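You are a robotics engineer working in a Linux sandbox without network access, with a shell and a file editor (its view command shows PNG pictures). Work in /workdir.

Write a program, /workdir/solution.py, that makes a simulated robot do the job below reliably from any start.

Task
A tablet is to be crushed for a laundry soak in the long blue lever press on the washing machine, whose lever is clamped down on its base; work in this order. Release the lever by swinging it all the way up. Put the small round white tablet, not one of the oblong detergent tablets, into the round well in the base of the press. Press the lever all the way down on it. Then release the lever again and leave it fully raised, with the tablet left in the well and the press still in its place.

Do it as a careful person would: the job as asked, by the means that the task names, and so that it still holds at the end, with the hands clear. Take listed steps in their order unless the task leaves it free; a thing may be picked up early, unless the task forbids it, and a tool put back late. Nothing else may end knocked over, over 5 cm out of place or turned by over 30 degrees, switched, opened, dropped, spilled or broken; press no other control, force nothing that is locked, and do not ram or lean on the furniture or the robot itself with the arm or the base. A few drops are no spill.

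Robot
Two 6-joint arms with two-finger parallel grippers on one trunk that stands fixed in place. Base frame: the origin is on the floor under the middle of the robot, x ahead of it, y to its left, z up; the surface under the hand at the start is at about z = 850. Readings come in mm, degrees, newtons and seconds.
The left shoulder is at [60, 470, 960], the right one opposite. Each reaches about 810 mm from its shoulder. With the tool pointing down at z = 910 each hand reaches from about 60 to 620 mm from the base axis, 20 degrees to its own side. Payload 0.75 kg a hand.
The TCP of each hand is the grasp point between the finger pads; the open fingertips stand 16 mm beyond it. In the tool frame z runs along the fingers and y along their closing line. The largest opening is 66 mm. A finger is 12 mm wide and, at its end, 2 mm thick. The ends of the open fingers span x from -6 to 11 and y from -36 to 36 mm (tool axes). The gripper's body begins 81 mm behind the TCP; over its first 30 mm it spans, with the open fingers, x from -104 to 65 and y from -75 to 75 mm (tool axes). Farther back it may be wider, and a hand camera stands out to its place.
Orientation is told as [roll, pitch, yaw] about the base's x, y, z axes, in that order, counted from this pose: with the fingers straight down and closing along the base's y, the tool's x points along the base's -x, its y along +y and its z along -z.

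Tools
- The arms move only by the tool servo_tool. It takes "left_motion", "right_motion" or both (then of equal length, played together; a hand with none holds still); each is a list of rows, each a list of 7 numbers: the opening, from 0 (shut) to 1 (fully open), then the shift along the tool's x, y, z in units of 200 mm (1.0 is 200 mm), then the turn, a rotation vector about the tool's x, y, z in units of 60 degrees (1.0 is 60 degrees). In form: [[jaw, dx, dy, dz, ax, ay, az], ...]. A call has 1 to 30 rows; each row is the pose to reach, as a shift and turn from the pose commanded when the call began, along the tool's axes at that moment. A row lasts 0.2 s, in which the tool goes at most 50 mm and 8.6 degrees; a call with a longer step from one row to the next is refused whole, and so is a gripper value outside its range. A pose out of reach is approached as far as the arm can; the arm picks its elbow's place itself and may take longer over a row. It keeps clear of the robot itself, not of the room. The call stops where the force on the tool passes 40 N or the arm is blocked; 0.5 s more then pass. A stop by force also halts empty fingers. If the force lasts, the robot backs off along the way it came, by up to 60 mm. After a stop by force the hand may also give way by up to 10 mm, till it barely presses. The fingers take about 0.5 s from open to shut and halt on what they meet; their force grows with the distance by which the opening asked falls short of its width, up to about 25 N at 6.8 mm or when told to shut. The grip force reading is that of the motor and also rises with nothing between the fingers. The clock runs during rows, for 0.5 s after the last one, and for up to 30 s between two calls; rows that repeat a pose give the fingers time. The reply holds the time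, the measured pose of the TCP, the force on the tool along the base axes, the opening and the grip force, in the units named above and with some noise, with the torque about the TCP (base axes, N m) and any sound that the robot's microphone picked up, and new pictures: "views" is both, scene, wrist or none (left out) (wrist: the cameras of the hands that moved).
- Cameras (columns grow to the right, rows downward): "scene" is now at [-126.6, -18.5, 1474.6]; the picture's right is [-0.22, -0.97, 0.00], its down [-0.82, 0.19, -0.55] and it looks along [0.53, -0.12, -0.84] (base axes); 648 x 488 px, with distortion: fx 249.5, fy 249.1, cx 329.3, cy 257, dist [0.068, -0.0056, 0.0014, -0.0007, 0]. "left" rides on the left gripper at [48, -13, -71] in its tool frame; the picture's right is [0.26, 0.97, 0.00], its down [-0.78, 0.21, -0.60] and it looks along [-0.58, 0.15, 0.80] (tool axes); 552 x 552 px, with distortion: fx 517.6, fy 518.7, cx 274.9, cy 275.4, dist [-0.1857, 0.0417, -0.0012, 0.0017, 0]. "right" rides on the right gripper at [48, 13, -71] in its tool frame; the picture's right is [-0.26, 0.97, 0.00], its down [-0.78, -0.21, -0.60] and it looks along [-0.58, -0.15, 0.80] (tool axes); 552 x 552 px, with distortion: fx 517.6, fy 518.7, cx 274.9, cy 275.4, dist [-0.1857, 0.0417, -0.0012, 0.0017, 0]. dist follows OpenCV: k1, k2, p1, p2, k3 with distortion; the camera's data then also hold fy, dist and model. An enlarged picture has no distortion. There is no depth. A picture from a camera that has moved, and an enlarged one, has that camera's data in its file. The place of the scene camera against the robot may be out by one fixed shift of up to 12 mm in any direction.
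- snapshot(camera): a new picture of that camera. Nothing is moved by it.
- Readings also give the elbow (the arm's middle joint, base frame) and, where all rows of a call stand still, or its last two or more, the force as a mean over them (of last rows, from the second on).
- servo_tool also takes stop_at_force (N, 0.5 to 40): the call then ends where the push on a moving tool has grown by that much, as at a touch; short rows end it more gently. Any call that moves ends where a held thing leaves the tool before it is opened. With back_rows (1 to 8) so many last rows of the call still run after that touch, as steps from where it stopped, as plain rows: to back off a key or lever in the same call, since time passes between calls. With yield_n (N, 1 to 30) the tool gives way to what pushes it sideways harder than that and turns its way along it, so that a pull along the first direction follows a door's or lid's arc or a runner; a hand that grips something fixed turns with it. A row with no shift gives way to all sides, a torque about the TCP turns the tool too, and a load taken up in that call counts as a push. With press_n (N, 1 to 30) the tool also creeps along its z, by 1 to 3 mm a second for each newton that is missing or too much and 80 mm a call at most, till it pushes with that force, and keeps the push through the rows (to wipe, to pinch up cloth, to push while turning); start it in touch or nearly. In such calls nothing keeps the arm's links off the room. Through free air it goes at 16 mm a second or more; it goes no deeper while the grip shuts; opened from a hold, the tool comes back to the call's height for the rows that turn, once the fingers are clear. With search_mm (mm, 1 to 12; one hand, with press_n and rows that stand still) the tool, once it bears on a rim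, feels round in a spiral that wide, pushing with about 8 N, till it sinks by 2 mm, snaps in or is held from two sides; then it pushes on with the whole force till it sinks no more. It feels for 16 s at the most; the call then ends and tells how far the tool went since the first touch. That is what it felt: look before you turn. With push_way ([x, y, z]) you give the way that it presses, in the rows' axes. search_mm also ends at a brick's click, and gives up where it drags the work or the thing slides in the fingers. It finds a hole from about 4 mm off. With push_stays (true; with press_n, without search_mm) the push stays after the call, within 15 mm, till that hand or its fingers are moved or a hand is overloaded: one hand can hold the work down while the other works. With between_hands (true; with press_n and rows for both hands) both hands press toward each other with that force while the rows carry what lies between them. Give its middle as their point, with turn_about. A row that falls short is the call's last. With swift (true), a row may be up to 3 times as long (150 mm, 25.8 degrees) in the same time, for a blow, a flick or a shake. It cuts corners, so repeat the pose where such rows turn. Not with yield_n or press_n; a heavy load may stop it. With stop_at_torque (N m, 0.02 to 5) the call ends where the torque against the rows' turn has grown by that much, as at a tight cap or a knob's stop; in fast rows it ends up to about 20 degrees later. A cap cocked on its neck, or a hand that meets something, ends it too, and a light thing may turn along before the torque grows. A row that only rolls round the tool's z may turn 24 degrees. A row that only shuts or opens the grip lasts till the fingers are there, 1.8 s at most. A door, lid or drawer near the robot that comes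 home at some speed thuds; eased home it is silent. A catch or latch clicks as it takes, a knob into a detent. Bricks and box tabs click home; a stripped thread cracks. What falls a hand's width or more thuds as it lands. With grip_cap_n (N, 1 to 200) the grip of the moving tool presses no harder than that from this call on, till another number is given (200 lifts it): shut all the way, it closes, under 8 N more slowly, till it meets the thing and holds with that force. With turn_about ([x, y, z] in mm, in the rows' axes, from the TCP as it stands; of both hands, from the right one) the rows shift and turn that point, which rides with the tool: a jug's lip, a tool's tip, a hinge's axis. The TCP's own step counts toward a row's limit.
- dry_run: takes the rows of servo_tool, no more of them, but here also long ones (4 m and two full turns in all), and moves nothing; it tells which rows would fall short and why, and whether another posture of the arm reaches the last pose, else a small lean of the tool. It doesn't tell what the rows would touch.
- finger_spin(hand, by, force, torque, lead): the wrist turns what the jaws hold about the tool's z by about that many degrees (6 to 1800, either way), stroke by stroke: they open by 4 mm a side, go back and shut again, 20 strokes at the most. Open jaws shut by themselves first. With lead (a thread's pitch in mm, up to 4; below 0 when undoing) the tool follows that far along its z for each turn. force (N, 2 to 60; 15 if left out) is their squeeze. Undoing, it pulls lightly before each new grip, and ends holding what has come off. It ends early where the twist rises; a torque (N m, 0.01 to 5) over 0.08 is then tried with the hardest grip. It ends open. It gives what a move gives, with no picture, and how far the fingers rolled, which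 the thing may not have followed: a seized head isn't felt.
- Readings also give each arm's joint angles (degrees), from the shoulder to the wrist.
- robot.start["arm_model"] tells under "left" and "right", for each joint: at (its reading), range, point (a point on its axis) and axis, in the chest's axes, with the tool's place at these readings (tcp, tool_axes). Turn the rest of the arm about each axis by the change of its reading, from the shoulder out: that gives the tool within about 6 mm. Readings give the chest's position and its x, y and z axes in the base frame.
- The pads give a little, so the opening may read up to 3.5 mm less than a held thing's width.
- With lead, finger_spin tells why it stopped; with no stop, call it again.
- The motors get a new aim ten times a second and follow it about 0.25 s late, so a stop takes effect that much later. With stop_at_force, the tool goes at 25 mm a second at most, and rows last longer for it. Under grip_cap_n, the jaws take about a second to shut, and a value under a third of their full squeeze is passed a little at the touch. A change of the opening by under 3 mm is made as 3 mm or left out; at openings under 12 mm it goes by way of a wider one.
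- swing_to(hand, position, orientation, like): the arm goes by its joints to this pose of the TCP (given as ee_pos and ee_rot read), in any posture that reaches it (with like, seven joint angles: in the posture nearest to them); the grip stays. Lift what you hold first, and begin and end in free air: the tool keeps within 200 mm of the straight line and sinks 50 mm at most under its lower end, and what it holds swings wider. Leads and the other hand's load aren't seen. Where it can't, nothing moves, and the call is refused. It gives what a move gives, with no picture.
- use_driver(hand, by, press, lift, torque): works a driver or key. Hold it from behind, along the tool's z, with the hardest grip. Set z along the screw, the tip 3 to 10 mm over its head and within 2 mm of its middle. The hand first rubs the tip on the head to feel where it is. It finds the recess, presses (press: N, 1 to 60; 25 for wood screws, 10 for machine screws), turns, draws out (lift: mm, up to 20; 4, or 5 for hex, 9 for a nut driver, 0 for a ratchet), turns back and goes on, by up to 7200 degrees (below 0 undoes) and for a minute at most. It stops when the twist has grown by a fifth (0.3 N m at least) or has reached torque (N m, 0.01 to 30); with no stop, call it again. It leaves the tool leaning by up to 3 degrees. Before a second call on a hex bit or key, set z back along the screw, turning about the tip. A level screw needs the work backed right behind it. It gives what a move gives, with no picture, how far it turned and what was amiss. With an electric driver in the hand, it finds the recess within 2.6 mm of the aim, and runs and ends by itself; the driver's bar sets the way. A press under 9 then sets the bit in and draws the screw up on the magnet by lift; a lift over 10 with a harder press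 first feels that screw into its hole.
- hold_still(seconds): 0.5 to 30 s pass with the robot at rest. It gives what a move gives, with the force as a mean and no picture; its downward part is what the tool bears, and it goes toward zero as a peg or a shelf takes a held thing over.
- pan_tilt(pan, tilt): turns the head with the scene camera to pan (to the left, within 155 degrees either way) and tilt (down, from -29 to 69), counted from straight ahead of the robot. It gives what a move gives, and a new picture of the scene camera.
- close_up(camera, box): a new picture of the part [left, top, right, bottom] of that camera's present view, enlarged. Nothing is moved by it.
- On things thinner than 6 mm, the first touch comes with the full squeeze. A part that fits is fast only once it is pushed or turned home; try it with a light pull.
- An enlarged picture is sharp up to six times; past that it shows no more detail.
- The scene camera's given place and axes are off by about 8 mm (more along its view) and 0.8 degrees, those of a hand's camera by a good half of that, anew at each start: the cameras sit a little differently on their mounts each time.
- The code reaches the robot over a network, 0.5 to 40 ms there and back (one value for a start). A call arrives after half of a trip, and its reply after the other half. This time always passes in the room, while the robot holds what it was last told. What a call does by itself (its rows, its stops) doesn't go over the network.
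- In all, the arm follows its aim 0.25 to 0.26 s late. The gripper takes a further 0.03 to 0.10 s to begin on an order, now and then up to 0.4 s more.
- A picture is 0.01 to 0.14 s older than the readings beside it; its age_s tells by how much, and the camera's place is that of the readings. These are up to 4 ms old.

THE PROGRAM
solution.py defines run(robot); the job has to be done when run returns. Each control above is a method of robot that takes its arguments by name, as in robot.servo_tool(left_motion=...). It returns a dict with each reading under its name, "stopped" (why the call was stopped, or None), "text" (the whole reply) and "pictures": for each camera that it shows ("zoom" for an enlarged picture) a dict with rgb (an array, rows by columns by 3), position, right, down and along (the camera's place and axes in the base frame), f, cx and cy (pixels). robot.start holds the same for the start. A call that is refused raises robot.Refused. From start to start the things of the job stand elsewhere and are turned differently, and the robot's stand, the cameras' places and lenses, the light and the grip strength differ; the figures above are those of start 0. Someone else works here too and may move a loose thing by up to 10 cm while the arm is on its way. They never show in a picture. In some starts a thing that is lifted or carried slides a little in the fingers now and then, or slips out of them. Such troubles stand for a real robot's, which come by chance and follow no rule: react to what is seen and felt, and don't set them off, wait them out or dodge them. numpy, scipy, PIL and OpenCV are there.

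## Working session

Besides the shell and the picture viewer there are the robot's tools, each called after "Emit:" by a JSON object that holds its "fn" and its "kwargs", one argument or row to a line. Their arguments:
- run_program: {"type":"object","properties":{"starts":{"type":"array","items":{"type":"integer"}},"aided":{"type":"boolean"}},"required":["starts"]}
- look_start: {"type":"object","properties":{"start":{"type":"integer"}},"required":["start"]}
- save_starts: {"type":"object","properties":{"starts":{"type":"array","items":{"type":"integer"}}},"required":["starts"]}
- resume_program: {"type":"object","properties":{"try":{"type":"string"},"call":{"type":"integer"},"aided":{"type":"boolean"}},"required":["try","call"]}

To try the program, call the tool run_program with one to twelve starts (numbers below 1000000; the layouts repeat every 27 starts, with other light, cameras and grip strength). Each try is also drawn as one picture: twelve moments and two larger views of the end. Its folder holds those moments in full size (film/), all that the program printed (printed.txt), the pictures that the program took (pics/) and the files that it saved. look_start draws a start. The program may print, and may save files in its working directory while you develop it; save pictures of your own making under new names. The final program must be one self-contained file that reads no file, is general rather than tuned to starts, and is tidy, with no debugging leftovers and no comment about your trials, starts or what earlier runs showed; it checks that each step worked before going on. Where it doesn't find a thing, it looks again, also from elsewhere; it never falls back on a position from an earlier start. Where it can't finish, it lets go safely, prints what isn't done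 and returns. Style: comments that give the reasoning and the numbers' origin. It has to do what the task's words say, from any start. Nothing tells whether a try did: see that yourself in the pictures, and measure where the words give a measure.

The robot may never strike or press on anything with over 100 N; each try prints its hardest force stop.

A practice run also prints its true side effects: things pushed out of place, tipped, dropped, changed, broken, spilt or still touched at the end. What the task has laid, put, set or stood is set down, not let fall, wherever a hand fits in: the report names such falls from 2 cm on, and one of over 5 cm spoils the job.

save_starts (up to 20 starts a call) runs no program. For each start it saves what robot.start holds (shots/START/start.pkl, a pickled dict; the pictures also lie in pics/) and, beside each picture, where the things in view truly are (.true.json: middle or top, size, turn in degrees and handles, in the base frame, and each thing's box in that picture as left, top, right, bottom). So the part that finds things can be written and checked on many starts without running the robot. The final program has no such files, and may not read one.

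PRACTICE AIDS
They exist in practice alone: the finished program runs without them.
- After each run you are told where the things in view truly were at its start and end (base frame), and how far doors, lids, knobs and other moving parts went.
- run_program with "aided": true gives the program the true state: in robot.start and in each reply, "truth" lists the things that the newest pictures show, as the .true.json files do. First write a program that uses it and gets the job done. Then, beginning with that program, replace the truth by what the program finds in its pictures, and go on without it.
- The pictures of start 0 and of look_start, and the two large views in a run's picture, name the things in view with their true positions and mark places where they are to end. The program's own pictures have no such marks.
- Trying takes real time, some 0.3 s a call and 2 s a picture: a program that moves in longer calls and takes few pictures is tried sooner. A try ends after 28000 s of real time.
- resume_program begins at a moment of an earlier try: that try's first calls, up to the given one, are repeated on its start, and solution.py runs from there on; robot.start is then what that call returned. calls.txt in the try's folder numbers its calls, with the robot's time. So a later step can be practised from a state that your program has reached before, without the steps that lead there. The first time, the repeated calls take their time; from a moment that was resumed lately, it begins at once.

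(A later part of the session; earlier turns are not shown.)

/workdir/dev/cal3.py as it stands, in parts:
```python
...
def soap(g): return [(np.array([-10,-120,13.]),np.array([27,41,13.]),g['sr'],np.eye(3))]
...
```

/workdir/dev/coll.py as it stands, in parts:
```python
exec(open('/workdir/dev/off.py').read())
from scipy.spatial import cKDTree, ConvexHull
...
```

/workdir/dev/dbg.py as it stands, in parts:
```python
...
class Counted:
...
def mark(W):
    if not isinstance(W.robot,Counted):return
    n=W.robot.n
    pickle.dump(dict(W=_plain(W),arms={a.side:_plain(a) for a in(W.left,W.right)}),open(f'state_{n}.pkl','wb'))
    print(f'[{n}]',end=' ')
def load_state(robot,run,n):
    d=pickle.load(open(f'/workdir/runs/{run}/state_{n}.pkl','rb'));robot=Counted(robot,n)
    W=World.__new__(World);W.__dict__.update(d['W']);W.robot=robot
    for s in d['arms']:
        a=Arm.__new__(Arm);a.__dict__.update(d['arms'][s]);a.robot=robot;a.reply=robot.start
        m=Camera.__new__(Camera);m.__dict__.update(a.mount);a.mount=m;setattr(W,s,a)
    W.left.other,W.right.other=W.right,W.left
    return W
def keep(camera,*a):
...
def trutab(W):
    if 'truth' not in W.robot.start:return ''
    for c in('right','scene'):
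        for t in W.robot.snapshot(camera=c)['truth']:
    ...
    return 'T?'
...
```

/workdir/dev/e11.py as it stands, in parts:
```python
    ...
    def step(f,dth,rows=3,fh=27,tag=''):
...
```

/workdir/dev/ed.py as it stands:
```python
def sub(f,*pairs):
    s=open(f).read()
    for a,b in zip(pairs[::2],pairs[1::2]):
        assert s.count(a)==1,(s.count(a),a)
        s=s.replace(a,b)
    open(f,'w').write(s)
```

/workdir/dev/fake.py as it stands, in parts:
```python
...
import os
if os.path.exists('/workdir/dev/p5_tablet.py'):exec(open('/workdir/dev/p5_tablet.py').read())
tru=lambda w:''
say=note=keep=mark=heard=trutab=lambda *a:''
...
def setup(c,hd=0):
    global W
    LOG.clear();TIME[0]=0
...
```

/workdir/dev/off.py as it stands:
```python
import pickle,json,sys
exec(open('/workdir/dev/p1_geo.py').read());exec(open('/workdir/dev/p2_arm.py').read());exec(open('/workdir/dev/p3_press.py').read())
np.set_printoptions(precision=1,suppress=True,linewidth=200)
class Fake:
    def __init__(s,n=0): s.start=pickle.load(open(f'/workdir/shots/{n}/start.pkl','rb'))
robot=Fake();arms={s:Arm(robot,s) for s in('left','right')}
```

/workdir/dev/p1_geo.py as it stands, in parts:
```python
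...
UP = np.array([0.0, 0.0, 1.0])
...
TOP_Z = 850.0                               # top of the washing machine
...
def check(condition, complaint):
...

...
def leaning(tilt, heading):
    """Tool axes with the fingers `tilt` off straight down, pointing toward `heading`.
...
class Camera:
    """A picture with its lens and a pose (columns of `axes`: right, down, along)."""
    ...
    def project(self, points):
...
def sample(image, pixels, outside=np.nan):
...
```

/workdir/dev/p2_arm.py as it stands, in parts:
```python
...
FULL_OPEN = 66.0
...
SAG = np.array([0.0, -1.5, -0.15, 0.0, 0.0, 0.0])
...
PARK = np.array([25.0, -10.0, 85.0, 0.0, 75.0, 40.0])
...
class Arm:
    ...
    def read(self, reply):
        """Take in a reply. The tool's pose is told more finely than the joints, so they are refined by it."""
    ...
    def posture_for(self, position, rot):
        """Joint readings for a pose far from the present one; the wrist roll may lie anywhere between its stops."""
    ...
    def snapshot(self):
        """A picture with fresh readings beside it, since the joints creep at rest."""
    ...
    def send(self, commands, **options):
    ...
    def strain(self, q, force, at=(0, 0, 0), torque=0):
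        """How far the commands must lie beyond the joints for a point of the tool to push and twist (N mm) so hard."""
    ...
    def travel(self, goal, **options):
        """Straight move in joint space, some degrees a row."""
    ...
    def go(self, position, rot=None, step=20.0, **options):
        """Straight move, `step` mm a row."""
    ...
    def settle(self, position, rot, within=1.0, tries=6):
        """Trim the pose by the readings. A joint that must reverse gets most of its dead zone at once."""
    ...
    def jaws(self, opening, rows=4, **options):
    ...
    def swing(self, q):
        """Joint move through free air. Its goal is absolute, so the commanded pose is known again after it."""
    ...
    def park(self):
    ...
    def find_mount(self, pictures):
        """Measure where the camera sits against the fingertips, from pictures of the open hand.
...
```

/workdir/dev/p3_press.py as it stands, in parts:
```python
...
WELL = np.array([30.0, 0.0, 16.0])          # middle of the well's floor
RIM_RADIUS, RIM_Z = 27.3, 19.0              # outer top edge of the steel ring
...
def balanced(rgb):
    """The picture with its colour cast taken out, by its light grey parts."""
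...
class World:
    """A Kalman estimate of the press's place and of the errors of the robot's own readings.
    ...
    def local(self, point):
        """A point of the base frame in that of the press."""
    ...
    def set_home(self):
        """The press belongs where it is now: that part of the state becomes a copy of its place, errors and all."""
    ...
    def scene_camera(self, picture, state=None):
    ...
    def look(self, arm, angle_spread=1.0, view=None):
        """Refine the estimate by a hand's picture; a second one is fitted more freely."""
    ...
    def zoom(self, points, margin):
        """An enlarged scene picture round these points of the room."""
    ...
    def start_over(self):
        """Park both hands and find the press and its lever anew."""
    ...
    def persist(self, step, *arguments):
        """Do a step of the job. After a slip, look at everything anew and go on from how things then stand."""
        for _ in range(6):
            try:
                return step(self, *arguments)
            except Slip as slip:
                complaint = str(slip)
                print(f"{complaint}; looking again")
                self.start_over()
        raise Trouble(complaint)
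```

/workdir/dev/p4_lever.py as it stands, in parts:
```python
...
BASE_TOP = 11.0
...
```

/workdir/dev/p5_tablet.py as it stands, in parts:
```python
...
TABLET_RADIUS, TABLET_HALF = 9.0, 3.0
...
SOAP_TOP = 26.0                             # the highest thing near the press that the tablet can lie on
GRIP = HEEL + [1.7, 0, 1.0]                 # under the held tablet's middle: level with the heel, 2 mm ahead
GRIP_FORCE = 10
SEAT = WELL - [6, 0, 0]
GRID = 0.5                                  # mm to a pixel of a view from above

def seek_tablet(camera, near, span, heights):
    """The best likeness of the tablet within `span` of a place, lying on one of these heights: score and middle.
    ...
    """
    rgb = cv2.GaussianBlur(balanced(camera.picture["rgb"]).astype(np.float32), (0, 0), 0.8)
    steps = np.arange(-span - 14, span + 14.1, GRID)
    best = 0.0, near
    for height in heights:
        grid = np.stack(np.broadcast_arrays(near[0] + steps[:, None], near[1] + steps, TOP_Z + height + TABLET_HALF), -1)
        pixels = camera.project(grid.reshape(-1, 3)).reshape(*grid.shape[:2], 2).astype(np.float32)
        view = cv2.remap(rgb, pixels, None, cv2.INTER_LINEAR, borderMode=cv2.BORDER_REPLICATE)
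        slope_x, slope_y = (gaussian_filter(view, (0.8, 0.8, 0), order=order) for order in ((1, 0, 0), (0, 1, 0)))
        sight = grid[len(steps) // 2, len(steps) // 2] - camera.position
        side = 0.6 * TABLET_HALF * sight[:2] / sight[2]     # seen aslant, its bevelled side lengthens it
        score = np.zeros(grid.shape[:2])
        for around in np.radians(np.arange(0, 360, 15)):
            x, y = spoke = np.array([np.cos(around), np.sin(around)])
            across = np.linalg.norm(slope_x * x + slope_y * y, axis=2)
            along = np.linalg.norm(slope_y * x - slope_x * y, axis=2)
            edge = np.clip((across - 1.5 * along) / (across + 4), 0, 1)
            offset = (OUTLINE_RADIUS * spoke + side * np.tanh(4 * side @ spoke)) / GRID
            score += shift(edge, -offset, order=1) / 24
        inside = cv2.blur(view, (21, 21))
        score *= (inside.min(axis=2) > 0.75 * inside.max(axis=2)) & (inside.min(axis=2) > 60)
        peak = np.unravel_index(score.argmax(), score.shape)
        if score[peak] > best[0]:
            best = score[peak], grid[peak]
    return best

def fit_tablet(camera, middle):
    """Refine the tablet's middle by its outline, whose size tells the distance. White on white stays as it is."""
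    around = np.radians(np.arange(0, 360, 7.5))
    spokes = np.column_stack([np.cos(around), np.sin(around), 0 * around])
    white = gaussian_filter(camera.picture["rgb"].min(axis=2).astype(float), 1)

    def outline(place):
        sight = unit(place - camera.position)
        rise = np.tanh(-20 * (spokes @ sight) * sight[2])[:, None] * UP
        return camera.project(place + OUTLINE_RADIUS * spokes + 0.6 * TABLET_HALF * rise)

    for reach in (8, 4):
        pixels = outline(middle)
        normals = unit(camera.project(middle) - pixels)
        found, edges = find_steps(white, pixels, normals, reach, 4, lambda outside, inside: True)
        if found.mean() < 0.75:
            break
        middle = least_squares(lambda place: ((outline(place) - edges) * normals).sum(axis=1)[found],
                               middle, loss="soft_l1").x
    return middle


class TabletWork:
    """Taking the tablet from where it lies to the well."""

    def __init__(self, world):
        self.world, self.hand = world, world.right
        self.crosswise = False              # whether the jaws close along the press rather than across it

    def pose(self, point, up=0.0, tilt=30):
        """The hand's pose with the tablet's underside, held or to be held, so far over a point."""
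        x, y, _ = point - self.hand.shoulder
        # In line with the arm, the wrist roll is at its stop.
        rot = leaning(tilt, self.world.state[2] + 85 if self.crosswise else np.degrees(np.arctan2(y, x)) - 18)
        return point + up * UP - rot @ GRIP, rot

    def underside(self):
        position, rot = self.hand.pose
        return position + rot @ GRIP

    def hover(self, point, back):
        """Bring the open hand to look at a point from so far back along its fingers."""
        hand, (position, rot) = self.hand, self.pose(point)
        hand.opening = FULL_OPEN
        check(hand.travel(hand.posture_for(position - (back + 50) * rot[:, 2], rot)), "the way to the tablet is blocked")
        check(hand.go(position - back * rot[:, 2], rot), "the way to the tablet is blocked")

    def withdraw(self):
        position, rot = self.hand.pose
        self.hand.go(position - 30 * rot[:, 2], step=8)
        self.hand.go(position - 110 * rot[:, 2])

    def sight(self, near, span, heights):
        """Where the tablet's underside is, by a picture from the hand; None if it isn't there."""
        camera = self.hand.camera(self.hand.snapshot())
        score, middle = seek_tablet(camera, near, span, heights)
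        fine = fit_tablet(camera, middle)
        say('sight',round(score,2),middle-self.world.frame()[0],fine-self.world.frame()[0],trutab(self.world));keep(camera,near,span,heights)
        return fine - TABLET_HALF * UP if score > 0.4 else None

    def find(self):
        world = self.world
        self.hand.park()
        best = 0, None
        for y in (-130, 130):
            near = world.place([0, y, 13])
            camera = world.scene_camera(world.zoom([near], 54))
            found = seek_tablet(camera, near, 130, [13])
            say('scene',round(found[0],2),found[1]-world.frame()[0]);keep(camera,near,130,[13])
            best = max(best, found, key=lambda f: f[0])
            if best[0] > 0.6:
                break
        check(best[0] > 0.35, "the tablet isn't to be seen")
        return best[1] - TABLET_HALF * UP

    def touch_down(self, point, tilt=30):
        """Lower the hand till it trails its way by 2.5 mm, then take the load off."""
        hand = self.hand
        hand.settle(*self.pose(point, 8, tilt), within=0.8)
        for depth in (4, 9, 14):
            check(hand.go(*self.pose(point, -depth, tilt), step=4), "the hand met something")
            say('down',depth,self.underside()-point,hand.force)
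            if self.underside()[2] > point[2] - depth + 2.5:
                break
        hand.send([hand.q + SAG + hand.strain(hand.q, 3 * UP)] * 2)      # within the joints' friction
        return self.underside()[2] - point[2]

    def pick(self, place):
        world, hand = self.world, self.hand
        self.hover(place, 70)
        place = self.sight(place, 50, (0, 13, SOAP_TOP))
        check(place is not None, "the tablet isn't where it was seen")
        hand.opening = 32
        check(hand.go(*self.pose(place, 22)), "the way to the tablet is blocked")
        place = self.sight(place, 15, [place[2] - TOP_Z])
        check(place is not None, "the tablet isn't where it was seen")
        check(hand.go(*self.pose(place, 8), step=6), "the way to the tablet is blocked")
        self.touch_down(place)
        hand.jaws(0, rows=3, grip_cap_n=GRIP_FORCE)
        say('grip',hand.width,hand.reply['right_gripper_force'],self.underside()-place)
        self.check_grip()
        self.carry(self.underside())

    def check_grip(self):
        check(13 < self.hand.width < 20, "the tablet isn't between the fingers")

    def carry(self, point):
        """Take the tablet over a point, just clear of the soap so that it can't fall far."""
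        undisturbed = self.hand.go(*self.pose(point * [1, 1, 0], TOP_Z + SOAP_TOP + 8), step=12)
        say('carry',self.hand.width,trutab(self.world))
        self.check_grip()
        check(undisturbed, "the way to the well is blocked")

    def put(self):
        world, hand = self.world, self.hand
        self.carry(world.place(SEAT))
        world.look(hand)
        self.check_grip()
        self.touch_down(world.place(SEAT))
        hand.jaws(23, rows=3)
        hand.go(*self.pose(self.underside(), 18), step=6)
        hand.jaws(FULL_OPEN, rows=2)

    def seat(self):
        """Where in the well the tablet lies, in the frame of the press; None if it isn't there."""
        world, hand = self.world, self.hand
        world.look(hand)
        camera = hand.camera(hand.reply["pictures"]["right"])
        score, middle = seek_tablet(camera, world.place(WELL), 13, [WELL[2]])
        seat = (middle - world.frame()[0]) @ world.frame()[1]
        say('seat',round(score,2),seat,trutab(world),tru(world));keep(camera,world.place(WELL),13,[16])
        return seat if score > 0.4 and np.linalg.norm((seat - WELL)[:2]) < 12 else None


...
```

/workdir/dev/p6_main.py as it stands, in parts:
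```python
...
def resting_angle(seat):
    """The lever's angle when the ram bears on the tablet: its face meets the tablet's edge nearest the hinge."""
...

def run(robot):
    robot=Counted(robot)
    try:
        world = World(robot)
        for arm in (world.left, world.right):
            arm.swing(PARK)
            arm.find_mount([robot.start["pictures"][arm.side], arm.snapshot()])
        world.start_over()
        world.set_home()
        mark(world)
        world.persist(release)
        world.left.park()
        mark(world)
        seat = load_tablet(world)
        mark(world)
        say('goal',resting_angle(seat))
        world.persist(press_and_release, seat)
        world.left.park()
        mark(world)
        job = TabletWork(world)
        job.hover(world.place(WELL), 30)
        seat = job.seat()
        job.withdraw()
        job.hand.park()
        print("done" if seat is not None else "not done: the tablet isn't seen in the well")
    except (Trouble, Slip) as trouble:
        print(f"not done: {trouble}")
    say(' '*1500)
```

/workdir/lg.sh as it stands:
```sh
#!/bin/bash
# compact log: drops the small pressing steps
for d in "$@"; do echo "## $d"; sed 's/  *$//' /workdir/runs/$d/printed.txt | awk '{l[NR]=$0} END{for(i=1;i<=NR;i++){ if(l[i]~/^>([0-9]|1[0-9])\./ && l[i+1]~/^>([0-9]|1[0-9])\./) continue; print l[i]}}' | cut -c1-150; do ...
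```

```bash
cd /workdir/dev; python - <<'E'
from ed import sub
s=open('p5_tablet.py').read()
s=s[:s.index('class TabletWork:')]
s=s.replace('''GRIP_FORCE = 10
SEAT = WELL - [6, 0, 0]
''','''GRIP_FORCE = 10                             # newtons; a tablet splits at about 30
SEAT = WELL - [7, 0, 0]                     # the farther from the hinge it lies, the lower the lever gets
# Ways to take it: tilt, and heading from the line of the arm (in which the wrist roll is at its stop).
# The first suits the well; the others are for a tablet close beside the soap or the base.
APPROACHES = ((30, -18), (30, -40), (15, -40), (35, 45), (15, 45), (25, 20))
''')
s+='''class TabletWork:
    """Taking the tablet from where it lies to the well."""

    def __init__(self, world):
        self.world, self.hand = world, world.right
        self.approach, self.misses = APPROACHES[0], 0

    def pose(self, point, up=0.0, approach=None):
        """The hand's pose with the tablet's underside, held or to be held, so far over a point."""
        tilt, heading = approach or self.approach
        x, y, _ = point - self.hand.shoulder
        rot = leaning(tilt, np.degrees(np.arctan2(y, x)) + heading)
        return point + up * UP - rot @ GRIP, rot

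    def underside(self):
        position, rot = self.hand.pose
        return position + rot @ GRIP

    def hover(self, point, back):
        """Bring the open hand to look at a point from so far back along its fingers."""
        hand, (position, rot) = self.hand, self.pose(point)
        hand.opening = FULL_OPEN
        check(hand.travel(hand.posture_for(position - (back + 50) * rot[:, 2], rot)), "the way to the tablet is blocked")
        check(hand.go(position - back * rot[:, 2], rot), "the way to the tablet is blocked")

    def withdraw(self):
        position, rot = self.hand.pose
        with suppress(Slip):
            self.hand.go(position - 30 * rot[:, 2], step=8)
            self.hand.go(position - 110 * rot[:, 2])

    def views(self):
        """Cameras and the squares to search with them: from the head, then from the hand all round the soap."""
        world, hand = self.world, self.hand
        hand.park()
        for y in (-130, 130):
            near = world.place([0, y, SOAP_TOP / 2])
            yield world.scene_camera(world.zoom([near], 54)), near, 130
        for x, y in ((-10, -50), (-50, -150), (50, -150), (-10, -230), (-40, 60)):
            near = world.place([x, y, SOAP_TOP / 2])
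            with suppress(Slip):
                self.hover(near, 120)
                yield hand.camera(hand.snapshot()), near, 70

    def find(self):
        best = 0, None
        for camera, near, span in self.views():
            found = seek_tablet(camera, near, span, [SOAP_TOP / 2])
            say('seek',round(found[0],2),self.world.local(found[1]));keep(camera,near,span,[13])
            best = max(best, found, key=lambda f: f[0])
            if best[0] > 0.6:
                break
        check(best[0] > 0.35, "the tablet isn't to be seen")
        return best[1] - TABLET_HALF * UP

    def sight(self, near, span):
        """Where the tablet's underside is by a picture from the hand, and that picture's camera."""
        camera = self.hand.camera(self.hand.snapshot())
        score, middle = seek_tablet(camera, near, span, (0, SOAP_TOP / 2, SOAP_TOP))
        say('sight',round(score,2),self.world.local(middle),self.world.local(fit_tablet(camera, middle)),trutab(self.world));keep(camera,near,span,(0,13,26))
        check(score > 0.4, "the tablet isn't where it was seen")
        return fit_tablet(camera, middle) - TABLET_HALF * UP, camera

    def choose_approach(self, place, camera):
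        """The way in which the fingers would sink least into what stands round the tablet; after a miss, the next best.

        The machine's top is white, the base is blue, and anything else that is coloured is taken for the soap.
        """
        rgb = balanced(camera.picture["rgb"])
        coloured = (np.ptp(rgb, axis=2) > 0.2 * rgb.max(axis=2)) & (rgb.max(axis=2) > 50)
        heights = coloured * np.where(rgb[..., 2] > rgb[..., 0], BASE_TOP, SOAP_TOP)
        fingers = np.array([[2.7 + x * (5 + back / 5), side * (16 + y * (2 + back / 4)), 16 - back]
                            for x, y, side, back in product((-1, 0, 1), (0, 1), (-1, 1), range(0, 32, 4))])
        costs = []
        for approach in APPROACHES:
            position, rot = self.pose(place, 2, approach)
            points = position + fingers @ rot.T
            on_ring = np.linalg.norm((self.world.local(points) - WELL)[:, :2], axis=1) < RIM_RADIUS
            sunk = np.maximum(sample(heights, camera.project(points), 0), RIM_Z * on_ring) + TOP_Z - points[:, 2]
            with suppress(Slip):
                self.hand.posture_for(*self.pose(place, 22, approach))
                costs.append((np.maximum(sunk - 3, 0).sum(), len(costs), approach))
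        say('approach',[(round(c[0]),c[2]) for c in sorted(costs)])
        check(costs, "the tablet is out of reach")
        self.approach = sorted(costs)[self.misses % 3 % len(costs)][2]

    def touch_down(self, point):
        """Lower the hand till it trails its way by 2.5 mm, then take the load off."""
        hand = self.hand
        hand.settle(*self.pose(point, 8), within=0.8)
        for depth in (4, 9, 14, 19):
            check(hand.go(*self.pose(point, -depth), step=4), "the hand met something")
            say('down',depth,self.underside()-point,hand.force)
            if self.underside()[2] > point[2] - depth + 2.5:
                break
        hand.send([hand.q + SAG + hand.strain(hand.q, 3 * UP)] * 2)      # within the joints' friction

    @property
    def holding(self):
        return self.hand.opening == 0 and 13 < self.hand.width < 20

    def pick(self, place):
        hand = self.hand
        place, camera = self.sight(place, 50)
        self.choose_approach(place, camera)
        hand.opening = 32
        if self.approach != APPROACHES[0]:
            check(hand.go(*self.pose(place, 50)), "the way to the tablet is blocked")
        check(hand.go(*self.pose(place, 22)), "the way to the tablet is blocked")
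        place, _ = self.sight(place, 15)
        self.misses += 1
        check(hand.go(*self.pose(place, 8), step=6), "the way to the tablet is blocked")
        self.touch_down(place)
        hand.jaws(0, rows=3, grip_cap_n=GRIP_FORCE)
        say('grip',hand.width,hand.reply['right_gripper_force'],self.underside()-place)
        check(self.holding, "the tablet isn't between the fingers")
        self.misses = 0

    def carry(self, point):
        """Take the tablet over a point, just clear of the soap so that it can't fall far."""
        undisturbed = self.hand.go(*self.pose(point * [1, 1, 0], TOP_Z + SOAP_TOP + 8), step=12)
        say('carry',self.hand.width,trutab(self.world))
        check(self.holding, "the tablet has slipped from the fingers")
        check(undisturbed, "the way to the well is blocked")

    def set_down(self, point):
        hand = self.hand
        self.touch_down(point)
        hand.jaws(23, rows=3)
        hand.go(*self.pose(self.underside(), 18), step=6)
        hand.jaws(FULL_OPEN, rows=2)

    def take_to_well(self):
        """If that fails with the tablet still in the hand, it is laid back where it was."""
        world = self.world
        origin, approach = self.underside(), self.approach
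        try:
            self.carry(origin)
            mark(world)
            self.approach = APPROACHES[0]
            self.carry(world.place(SEAT))
            world.look(self.hand)
            self.set_down(world.place(SEAT))
        finally:
            if self.holding:
                self.approach = approach
                self.carry(origin)
                self.set_down(origin)

    def seat(self):
        """See that the tablet lies in the well, and where in the frame of the press."""
        world, hand = self.world, self.hand
        world.look(hand)
        camera = hand.camera(hand.reply["pictures"]["right"])
        score, middle = seek_tablet(camera, world.place(WELL), 13, [WELL[2]])
        say('seat',round(score,2),world.local(middle),trutab(world),tru(world));keep(camera,world.place(WELL),13,[16])
        check(score > 0.4 and self.off_well(middle) < 12, "the tablet isn't seen in the well")
        return world.local(middle)

    def off_well(self, point):
        return np.linalg.norm((self.world.local(point) - WELL)[:2])

    def inspect(self):
        self.approach = APPROACHES[0]
        try:
            self.hover(self.world.place(WELL), 30)
            return self.seat()
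        finally:
            self.withdraw()

    def load(self):
        """Put the tablet into the well, unless it has fallen in. Returns where it lies there."""
        self.approach = APPROACHES[0]
        place = self.find()
        if self.off_well(place) < 20:
            with suppress(Slip):
                return self.inspect()
        try:
            self.hover(place, 70)
            self.pick(place)
            self.take_to_well()
            return self.seat()
        finally:
            self.hand.jaws(max(self.hand.opening, 25), rows=2)
            self.withdraw()
'''
open('p5_tablet.py','w').write(s)
sub('p3_press.py',"return step(self, *arguments)","return step(*arguments)")
s=open('p6_main.py').read()
s=s[:s.index('def run(robot):')]+'''def run(robot):
    robot=Counted(robot)
    try:
        world = World(robot)
        for arm in (world.left, world.right):
            arm.swing(PARK)
            arm.find_mount([robot.start["pictures"][arm.side], arm.snapshot()])
        world.start_over()
        world.set_home()
        mark(world)
        world.persist(release, world)
        world.left.park()
        mark(world)
        tablet = TabletWork(world)
        seat = world.persist(tablet.load)
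        mark(world)
        say('goal',resting_angle(seat))
        world.persist(press_and_release, world, seat)
        world.left.park()
        mark(world)
        world.persist(tablet.inspect)
        world.right.park()
        print("done")
    except (Trouble, Slip) as trouble:
        print(f"not done: {trouble}")
    say(' '*1500)
'''
open('p6_main.py','w').write(s)
E
cat > e52.py <<'E'

RUN,N,SPOTS='089_start12',85,[(-5,-58,0),(-70,-120,0),(35,-120,0),(-15,-15,11),(-10,-180,0),(0,-49,0),(-10,-69,0)]
def run(robot):
    W=load_state(robot,RUN,N);T=TabletWork(W);R=W.right
    for i,s in enumerate(SPOTS):
        print('=====',s)
        try:
            if i:
                T.approach=APPROACHES[0];T.hover(W.place(SEAT),70);T.pick(W.place(SEAT));T.carry(T.underside())
            p=W.place(s)
            T.approach=((35,45) if s[1]>-55 else (15,45)) if -80<s[1]<-40 or s[1]<-170 else (15,-40) if s[0]>30 else APPROACHES[0]
            T.carry(p);T.set_down(p);T.withdraw();print('laid',trutab(W),W.place([0,0,0]))
            T.misses=0
            W.persist(T.load)
        except (Slip,Trouble) as e:
            print('FAIL',e);break
    print(' '*1500)
E
./mk.sh p1_geo.py p2_arm.py p3_press.py p4_lever.py p5_tablet.py dbg.py e52.py
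cat > t_app.py <<'E'
exec(open('/workdir/dev/fake.py').read())
for c in[(475,-50),(490,3),(462,50),(400,-50),(383,0),(401,50)]:
    W=setup(c);T=TabletWork(W);out=''
    for s in[(-5,-58,0),(-70,-120,0),(60,-120,0),(-10,-200,0),(-15,10,11)]:
        out+=' | '
        for a in APPROACHES:
            try:q=W.right.posture_for(*T.pose(W.place(s),22,a));out+=f'{q[5]:.0f},'
            except Slip:out+='X,'
    x,y,_=W.place([-5,-58,0])-W.right.shoulder
    print(c,f'line {np.degrees(np.arctan2(y,x)):.0f}',out)
E
python t_app.py
```

```text
(475, -50) line 41  | -144,-114,-131,101,126,147, | -136,-104,-128,90,122,142, | -145,-115,-132,103,127,148, | -137,-105,-128,90,122,142, | -148,-119,-134,107,128,150,
(490, 3) line 44  | -148,-119,-134,107,128,150, | -141,-109,-130,95,124,145, | -149,-120,-134,108,129,150, | -140,-109,-129,95,124,144, | -152,-125,-138,114,133,153,
(462, 50) line 49  | -149,-121,-135,109,129,151, | -142,-111,-130,97,125,146, | -149,-121,-135,110,129,151, | -141,-109,-130,96,124,145, | -153,-128,X,118,X,154,
(400, -50) line 47  | -140,-108,-129,94,123,144, | -131,-99,-125,83,119,138, | -140,-109,-129,95,124,144, | -130,-98,-125,83,119,138, | -145,-114,-131,101,126,147,
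(383, 0) line 52  | -142,-111,-130,97,125,146, | -134,-102,-127,87,121,140, | -142,-111,-130,97,124,145, | -132,-100,-126,84,120,139, | -147,-117,-133,105,127,149,
(401, 50) line 54  | -146,-116,-133,104,127,148, | -139,-107,-129,93,123,143, | -146,-116,-132,103,127,148, | -136,-105,-128,90,122,142, | -151,-123,-136,112,131,152,
```

```bash
cd /workdir/dev; python - <<'E'
from ed import sub
sub('p5_tablet.py',
'''# Ways to take it: tilt, and heading from the line of the arm (in which the wrist roll is at its stop).
# The first suits the well; the others are for a tablet close beside the soap or the base.
APPROACHES = ((30, -18), (30, -40), (15, -40), (35, 45), (15, 45), (25, 20))
''','''# Ways to take it: tilt, and heading from the line of the arm. In that line the wrist roll is at its stop, so a
# held tablet stays on one side of it. The first two suit the well; the others, a tablet beside the soap or the base.
APPROACHES = ((30, -18), (30, 20), (30, -40), (15, -40), (35, 45), (15, 45))
''',
'''        hand.opening = 32
        if self.approach != APPROACHES[0]:
            check(hand.go(*self.pose(place, 50)), "the way to the tablet is blocked")
''','''        if self.approach != APPROACHES[0]:
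            self.hover(place, 70)
            place, _ = self.sight(place, 25)
        hand.opening = 32
''',
'''            self.approach = APPROACHES[0]
            self.carry(world.place(SEAT))''','''            self.approach = APPROACHES[0 if approach[1] < 0 else 1]
            self.carry(world.place(SEAT))''')
E
cat > e52.py <<'E'

RUN,N,SPOTS='089_start12',85,[(-5,-58,0),(-70,-120,0),(32,-120,0),(-10,-15,11),(0,-48,0),(-10,-70,0)]
def run(robot):
    W=load_state(robot,RUN,N);T=TabletWork(W);R=W.right
    for i,s in enumerate(SPOTS):
        print('=====',s)
        try:
            if i:
                T.approach=APPROACHES[0];T.hover(W.place(SEAT),70);R.opening=28;R.go(*T.pose(W.place(SEAT),22));p,_=T.sight(W.place(SEAT),15)
                p[2]=866;R.go(*T.pose(p,8),step=6);T.touch_down(p);R.jaws(0,rows=3,grip_cap_n=10);T.carry(T.underside())
            T.carry(W.place(s));R.jaws(30);T.withdraw();print('laid',trutab(W),W.place([0,0,0]))
            T.misses=0
            W.persist(T.load)
        except (Slip,Trouble) as e:
            print('FAIL',e);break
    print(' '*1500)
E
./mk.sh p1_geo.py p2_arm.py p3_press.py p4_lever.py p5_tablet.py dbg.py e52.py
```

```text
(no output)
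```

Emit:
{"fn": "resume_program", "kwargs": {
  "try": "089_start12",
  "call": 85,
  "aided": true
}}

```text
start 12: the program ran to its end; ended at 549 s after 299 calls; force stops 0; side effects: none; picture: runs/090_start12/film.png
truly, at the start (base frame, mm): crusher lever middle [471.0, 0.0, 885.0], turned to 0.0 degrees (shut -100.0, open 0.0); tablet middle [464.0, -120.0, 879.0], turned 90.0 degrees; pill crusher top [504.0, 0.0, 863.0], turned -90.0 degrees; gall soap bar middle [464.0, -120.0, 863.0], turned 90.0 degrees; sponge middle [500.0, -280.0, 866.0]; button middle [484.0, 100.0, 852.0], turned 90.0 degrees; pill crusher middle [474.0, 0.0, 872.0], turned -90.0 degrees; washing machine program dial middle [299.0, -65.0, 776.0], turned to -0.0 degrees (shut 0.0, open 315.0); washing machine power button middle [307.0, -220.0, 760.0], slid to -0.0 (shut 0.0, open 2.0); washing machine soap drawer middle [390.0, 116.0, 770.0], slid to 0.0 (shut 0.0, open 200.0); washing machine start button middle [307.0, -325.0, 760.0], slid to -0.0 (shut 0.0, open 2.0); tumble dryer start button middle [287.0, 305.0, 760.0], slid to -0.0 (shut 0.0, open 2.0)
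truly, at the end (base frame, mm): crusher lever middle [570.0, 8.0, 968.0], turned to -100.0 degrees (shut -100.0, open 0.0); tablet middle [502.0, 8.0, 869.0], turned 79.0 degrees; pill crusher top [506.0, 6.0, 863.0], turned -88.0 degrees; pill crusher middle [476.0, 5.0, 872.0], turned -88.0 degrees; button middle [484.0, 100.0, 852.0], turned 90.0 degrees; gall soap bar middle [463.0, -118.0, 863.0], turned 90.0 degrees; washing machine soap drawer middle [390.0, 116.0, 770.0], slid to 0.0 (shut 0.0, open 200.0); dosing cup middle [634.0, 140.0, 880.0], turned 90.0 degrees; washing machine program dial middle [299.0, -65.0, 776.0], turned to -0.0 degrees (shut 0.0, open 315.0); laundry liquid bottle middle [734.0, 20.0, 959.0], turned -90.0 degrees; sponge middle [500.0, -280.0, 866.0]; bottle cap middle [734.0, 20.0, 1063.0], turned -90.0 degrees; cleaning cloth middle [468.0, 402.0, 853.0], its own corners [[579.0, 288.0, 854.0], [584.0, 505.0, 853.0], [364.0, 512.0, 854.0], [359.0, 294.0, 853.0]], 100% lying open; tablet tub middle [754.0, -200.0, 872.0], turned 90.0 degrees; detergent tablet middle [775.0, -170.0, 861.0], turned 96.0 degrees; washer tap middle [833.0, 0.0, 1020.0], turned to 90.0 degrees (shut 0.0, open 90.0)
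truly, parts that move: crusher lever turns from -100 (shut) to 0 (open) degrees: 0 at the start, -100 to 0 on the way, -100 at the end; washing machine program dial turns from 0 (shut) to 315 (open) degrees: -0 at the start, -0 to -0 on the way, -0 at the end; washing machine power button slides from 0 (shut) to 2 (open) mm: -0 at the start, -0 to -0 on the way, -0 at the end; washing machine soap drawer slides from 0 (shut) to 200 (open) mm: 0 at the start, 0 to 0 on the way, 0 at the end; washing machine start button slides from 0 (shut) to 2 (open) mm: -0 at the start, -0 to -0 on the way, -0 at the end; tumble dryer start button slides from 0 (shut) to 2 (open) mm: -0 at the start, -0 to -0 on the way, -0 at the end; tumble dryer power button slides from 0 (shut) to 2 (open) mm: -0 at the start, -0 to -0 on the way, -0 at the end; spray bottle trigger turns from 0 (shut) to 20 (open) degrees: -0 at the start, -0 to -0 on the way, -0 at the end
   16. ]
seek 0.29 [ 19. -14.  16.]
sight 0.5 [  33.4 -121.9    3. ] [  38.6 -115.6  -30. ] T[508.0, -117.0, 853.0]/0
approach [(1235, (15, -40)), (1461, (30, -40)), (1525, (30, -18)), (1936, (30, 20)), (2029, (15, 45)), (2182, (35, 45))]
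sight 0.55 [  31.5 -119.3    3. ] [  28.9 -118.4   -9.1] T[508.0, -117.0, 853.0]/0
sight 0.55 [  34.8 -121.1   16. ] [  34.8 -121.1   16. ] T[508.0, -117.0, 853.0]/0
down 4 [-0.5 -0.6 -5. ] [5.  3.6 6.7]
down 9 [ -1.4  -1.  -10.3] [3.8 4.7 6.1]
down 14 [ -0.8  -1.2 -12.8] [ 1.1  2.9 10.2]
down 19 [ -0.6  -0.8 -12.9] [ 2.6  2.9 16.5]
grip 16.9 9.2 [ -0.7  -1.3 -12.2]
carry 16.9 T[508.0, -122.0, 883.0]/1
[349] carry 16.9 T[491.0, 0.0, 882.0]/14
down 4 [ 0.3 -1.   0.7] [-4.4 -5.1  8. ]
seat 0.65 [18.4 -2.1 19. ] T[492.0, 0.0, 869.0]/0 L-100.0 P474,3/2
===== (-10, -15, 11)
sight 0.62 [18.4 -2.3 16. ] [18.7 -2.8 19.4] T[492.0, 0.0, 869.0]/0
down 4 [1.9 2.1 4.2] [ 8.9 11.9 13.2]
carry 0.0 T[502.0, 8.0, 869.0]/0
FAIL the tablet has slipped from the fingers
```

```bash
cd /workdir; ./lg.sh 090_start12 | grep -v "^carry\|^down 4"
```

```text
## 090_start12
===== (-5, -58, 0)
laid T[470.0, -51.0, 853.0]/0 [472.3   6.8 850. ]
seek 0.44 [-18.2 -51.   16. ]
seek 0.21 [130.9  -7.1  16. ]
seek 0.5 [ -7.2 -63.7  16. ]
seek 0.2 [ -47.6 -213.7   16. ]
seek 0.44 [ -4.7 -71.7  16. ]
seek 0.32 [   8.3 -173.8   16. ]
seek 0.27 [12.7 -7.7 16. ]
sight 0.54 [ -7.7 -64.1  16. ] [ -7.7 -64.1  16. ] T[470.0, -51.0, 853.0]/0
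approach [(0, (30, -18)), (0, (30, 20)), (0, (30, -40)), (0, (15, -40)), (0, (35, 45)), (0, (15, 45))]
sight 0.36 [ -8.8 -56.6   3. ] [ -8.8 -56.6   3. ] T[470.0, -51.0, 853.0]/0
the tablet isn't where it was seen; looking again
side view 100.7 [-0.5  1.3] 2.9 L-100.0 P473,1/2
seek 0.43 [-17.6 -51.5  16. ]
seek 0.21 [32.6 10.7 16. ]
seek 0.55 [ -7.3 -66.2  16. ]
seek 0.19 [ -48.5 -210.6   16. ]
seek 0.46 [ -4.2 -72.7  16. ]
seek 0.31 [   6.8 -174.3   16. ]
seek 0.26 [ 16.7 -17.4  16. ]
sight 0.5 [ -7.1 -61.7   3. ] [ -3.9 -57.7 -14.2] T[470.0, -51.0, 853.0]/0
approach [(236, (15, 45)), (243, (35, 45)), (248, (30, 20)), (472, (30, -18)), (527, (15, -40)), (551, (30, -40))]
sight 0.48 [ -1.2 -62.3  16. ] [ -1.2 -62.3  16. ] T[470.0, -51.0, 853.0]/0
sight 0.48 [ -5.6 -61.6   3. ] [ -8.  -63.4 -11.3] T[470.0, -51.0, 853.0]/0
grip 16.9 8.7 [ 1.4  0.1 14.5]
[178] carry 16.9 T[496.0, 11.0, 883.0]/13
seat 0.68 [23.6  3.2 19. ] T[497.0, 5.0, 869.0]/0 L-100.0 P473,1/2
===== (-70, -120, 0)
sight 0.51 [23.6  2.5 16. ] [23.6  2.5 16. ] T[497.0, 5.0, 869.0]/0
laid T[405.0, -120.0, 853.0]/0 [467.3   4.2 850. ]
seek 0.45 [ -84.6 -116.6   16. ]
seek 0.21 [49.6  0.7 16. ]
seek 0.53 [ -70.5 -120.5   16. ]
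seek 0.51 [ -72.2 -127.7   16. ]
seek 0.28 [  15.6 -161.8   16. ]
seek 0.23 [   9.6 -169.1   16. ]
seek 0.28 [15.8 -4.5 16. ]
sight 0.55 [ -70.5 -120.5    3. ] [ -68.4 -118.4  -12.6] T[405.0, -120.0, 853.0]/0
approach [(176, (30, -18)), (176, (30, 20)), (176, (30, -40)), (177, (15, -40)), (177, (15, 45)), (180, (35, 45))]
sight 0.44 [ -69.9 -120.3    3. ] [ -69.9 -120.3    3. ] T[405.0, -120.0, 853.0]/0
grip 16.8 9.4 [ 0.9 -0.   1.1]
[263] carry 16.8 T[494.0, 1.0, 884.0]/1
seat 0.6 [23.   0.7 19. ] T[497.0, 3.0, 869.0]/0 L-100.0 P473,2/2
===== (32, -120, 0)
sight 0.55 [23.5  1.  16. ] [23.4  0.6 17. ] T[497.0, 3.0, 869.0]/0
laid T[508.0, -117.0, 853.0]/0 [467.3   4.4 850. ]
seek 0.22 [132.2  -7.4  16. ]
seek 0.22 [43.5  9.5 16. ]
seek 0.33 [  28.2 -118.8   16. ]
seek 0.22 [ -53.  -209.9   16. ]
seek 0.49 [  29.8 -125.3   16. ]
seek 0.28 [   9.6 -167.1   16. ]
seek 0.29 [ 19. -14.  16.]
sight 0.5 [  33.4 -121.9    3. ] [  38.6 -115.6  -30. ] T[508.0, -117.0, 853.0]/0
approach [(1235, (15, -40)), (1461, (30, -40)), (1525, (30, -18)), (1936, (30, 20)), (2029, (15, 45)), (2182, (35, 45))]
sight 0.55 [  31.5 -119.3    3. ] [  28.9 -118.4   -9.1] T[508.0, -117.0, 853.0]/0
sight 0.55 [  34.8 -121.1   16. ] [  34.8 -121.1   16. ] T[508.0, -117.0, 853.0]/0
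down 9 [ -1.4  -1.  -10.3] [3.8 4.7 6.1]
down 14 [ -0.8  -1.2 -12.8] [ 1.1  2.9 10.2]
down 19 [ -0.6  -0.8 -12.9] [ 2.6  2.9 16.5]
grip 16.9 9.2 [ -0.7  -1.3 -12.2]
[349] carry 16.9 T[491.0, 0.0, 882.0]/14
seat 0.65 [18.4 -2.1 19. ] T[492.0, 0.0, 869.0]/0 L-100.0 P474,3/2
===== (-10, -15, 11)
sight 0.62 [18.4 -2.3 16. ] [18.7 -2.8 19.4] T[492.0, 0.0, 869.0]/0
FAIL the tablet has slipped from the fingers
```

```bash
cd /workdir/runs/090_start12; ls tab_*.jpg | wc -l; python ../../mont.py /tmp/m.png 4 380 tab_01.jpg tab_03.jpg tab_08.jpg tab_09.jpg tab_18.jpg tab_19.jpg tab_30.jpg tab_41.jpg
```

```text
44
```

View /tmp/m.png

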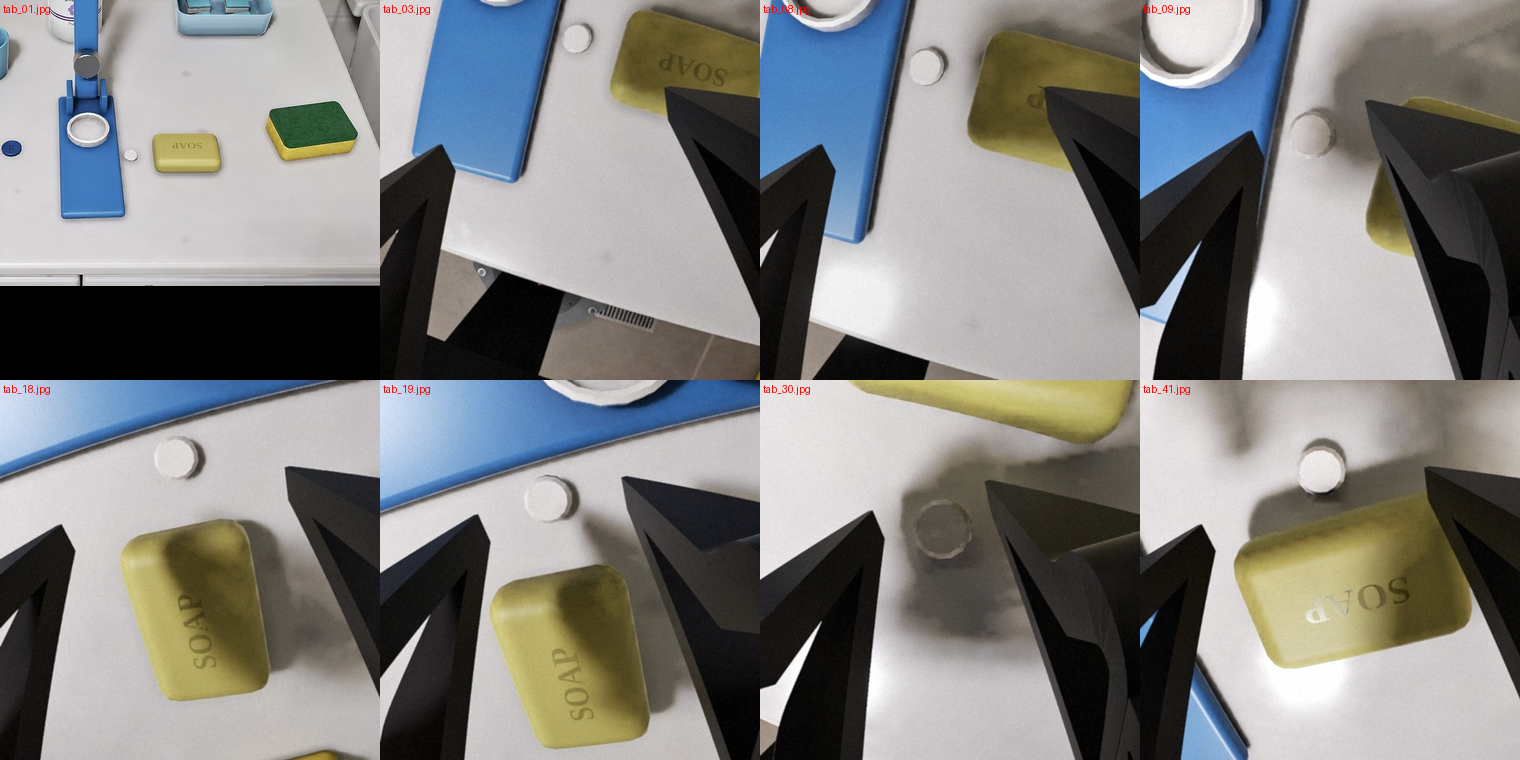

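```bash
cd /workdir/dev; cat > t_tab2.py <<'E'
exec(open('/workdir/dev/off.py').read())
import glob
src=open('p5_tablet.py').read();src=src[:src.index('def fit_tablet')]
V={'lin':src,
 'sqrt':src.replace('gaussian_filter(view, (0.8','gaussian_filter(np.sqrt(200*view), (0.8').replace('> 60)','> 40)'),
 'log':src.replace('gaussian_filter(view, (0.8','gaussian_filter(220*np.log(view+20), (0.8').replace('> 60)','> 40)'),
 'log2':src.replace('gaussian_filter(view, (0.8','gaussian_filter(220*np.log(view+20), (0.8').replace('> 60)','> 40)').replace('across + 4','across + 2.5')}
F={}
for k,s in V.items():
    g=dict(globals());exec(s,g);F[k]=g['seek_tablet']
def job(f):
    pic,pos,ax,a=pickle.load(open(f,'rb'));cam=Camera(pic,pos,ax)
    return f[14:-4].replace('/tab_',':')+f' s{a[1]} '+' '.join(f'{F[k](cam,*a)[0]:.2f}' for k in F)
from multiprocessing import Pool
fs=sorted(glob.glob('/workdir/runs/090_start12/tab_*.pkl'))+sorted(glob.glob('/workdir/runs/072_start0/tab_*.pkl'))+sorted(glob.glob('/workdir/runs/089_start4/tab_*.pkl'))
out=Pool(2).map(job,fs)
for i in range(0,len(out),3):print(' | '.join(o.replace('090_start12','') for o in out[i:i+3]))
E
python t_tab2.py
```

```text
:01 s130 0.44 0.35 0.45 0.50 | :02 s130 0.21 0.20 0.25 0.27 | :03 s70 0.50 0.43 0.51 0.55
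:04 s70 0.20 0.20 0.25 0.29 | :05 s70 0.44 0.40 0.45 0.47 | :06 s70 0.32 0.28 0.33 0.34
:07 s70 0.27 0.24 0.28 0.30 | :08 s50 0.54 0.46 0.55 0.60 | :09 s15 0.36 0.32 0.37 0.39
:10 s130 0.43 0.35 0.44 0.49 | :11 s130 0.21 0.20 0.25 0.26 | :12 s70 0.55 0.46 0.56 0.61
:13 s70 0.19 0.16 0.24 0.28 | :14 s70 0.46 0.40 0.47 0.50 | :15 s70 0.31 0.28 0.34 0.36
:16 s70 0.26 0.23 0.28 0.30 | :17 s50 0.50 0.43 0.51 0.55 | :18 s25 0.48 0.42 0.48 0.52
:19 s15 0.48 0.42 0.49 0.52 | :20 s13 0.68 0.64 0.69 0.71 | :21 s15 0.51 0.49 0.56 0.58
:22 s130 0.45 0.37 0.45 0.52 | :23 s130 0.21 0.20 0.25 0.26 | :24 s70 0.53 0.44 0.54 0.59
:25 s70 0.51 0.43 0.51 0.56 | :26 s70 0.28 0.26 0.30 0.31 | :27 s70 0.23 0.23 0.29 0.31
:28 s70 0.28 0.26 0.30 0.32 | :29 s50 0.55 0.48 0.55 0.59 | :30 s15 0.44 0.41 0.50 0.53
:31 s13 0.60 0.58 0.65 0.67 | :32 s15 0.55 0.53 0.62 0.64 | :33 s130 0.22 0.21 0.25 0.26
:34 s130 0.22 0.20 0.25 0.26 | :35 s70 0.33 0.30 0.35 0.37 | :36 s70 0.22 0.20 0.26 0.31
:37 s70 0.49 0.43 0.50 0.53 | :38 s70 0.28 0.25 0.29 0.30 | :39 s70 0.29 0.25 0.29 0.32
:40 s50 0.50 0.45 0.52 0.55 | :41 s25 0.55 0.51 0.56 0.59 | :42 s15 0.55 0.51 0.56 0.59
:43 s13 0.65 0.63 0.70 0.72 | :44 s15 0.62 0.60 0.67 0.69 | 072_start0:01 s130 0.74 0.68 0.77 0.80
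072_start0:02 s50 0.79 0.75 0.81 0.83 | 072_start0:03 s15 0.75 0.72 0.79 0.80 | 072_start0:04 s13 0.62 0.58 0.66 0.68
072_start0:05 s13 0.31 0.23 0.34 0.39 | 089_start4:01 s130 0.72 0.67 0.76 0.78 | 089_start4:02 s50 0.72 0.67 0.73 0.76
089_start4:03 s15 0.73 0.71 0.77 0.78 | 089_start4:04 s13 0.67 0.61 0.69 0.72 | 089_start4:05 s13 0.52 0.47 0.54 0.57
```

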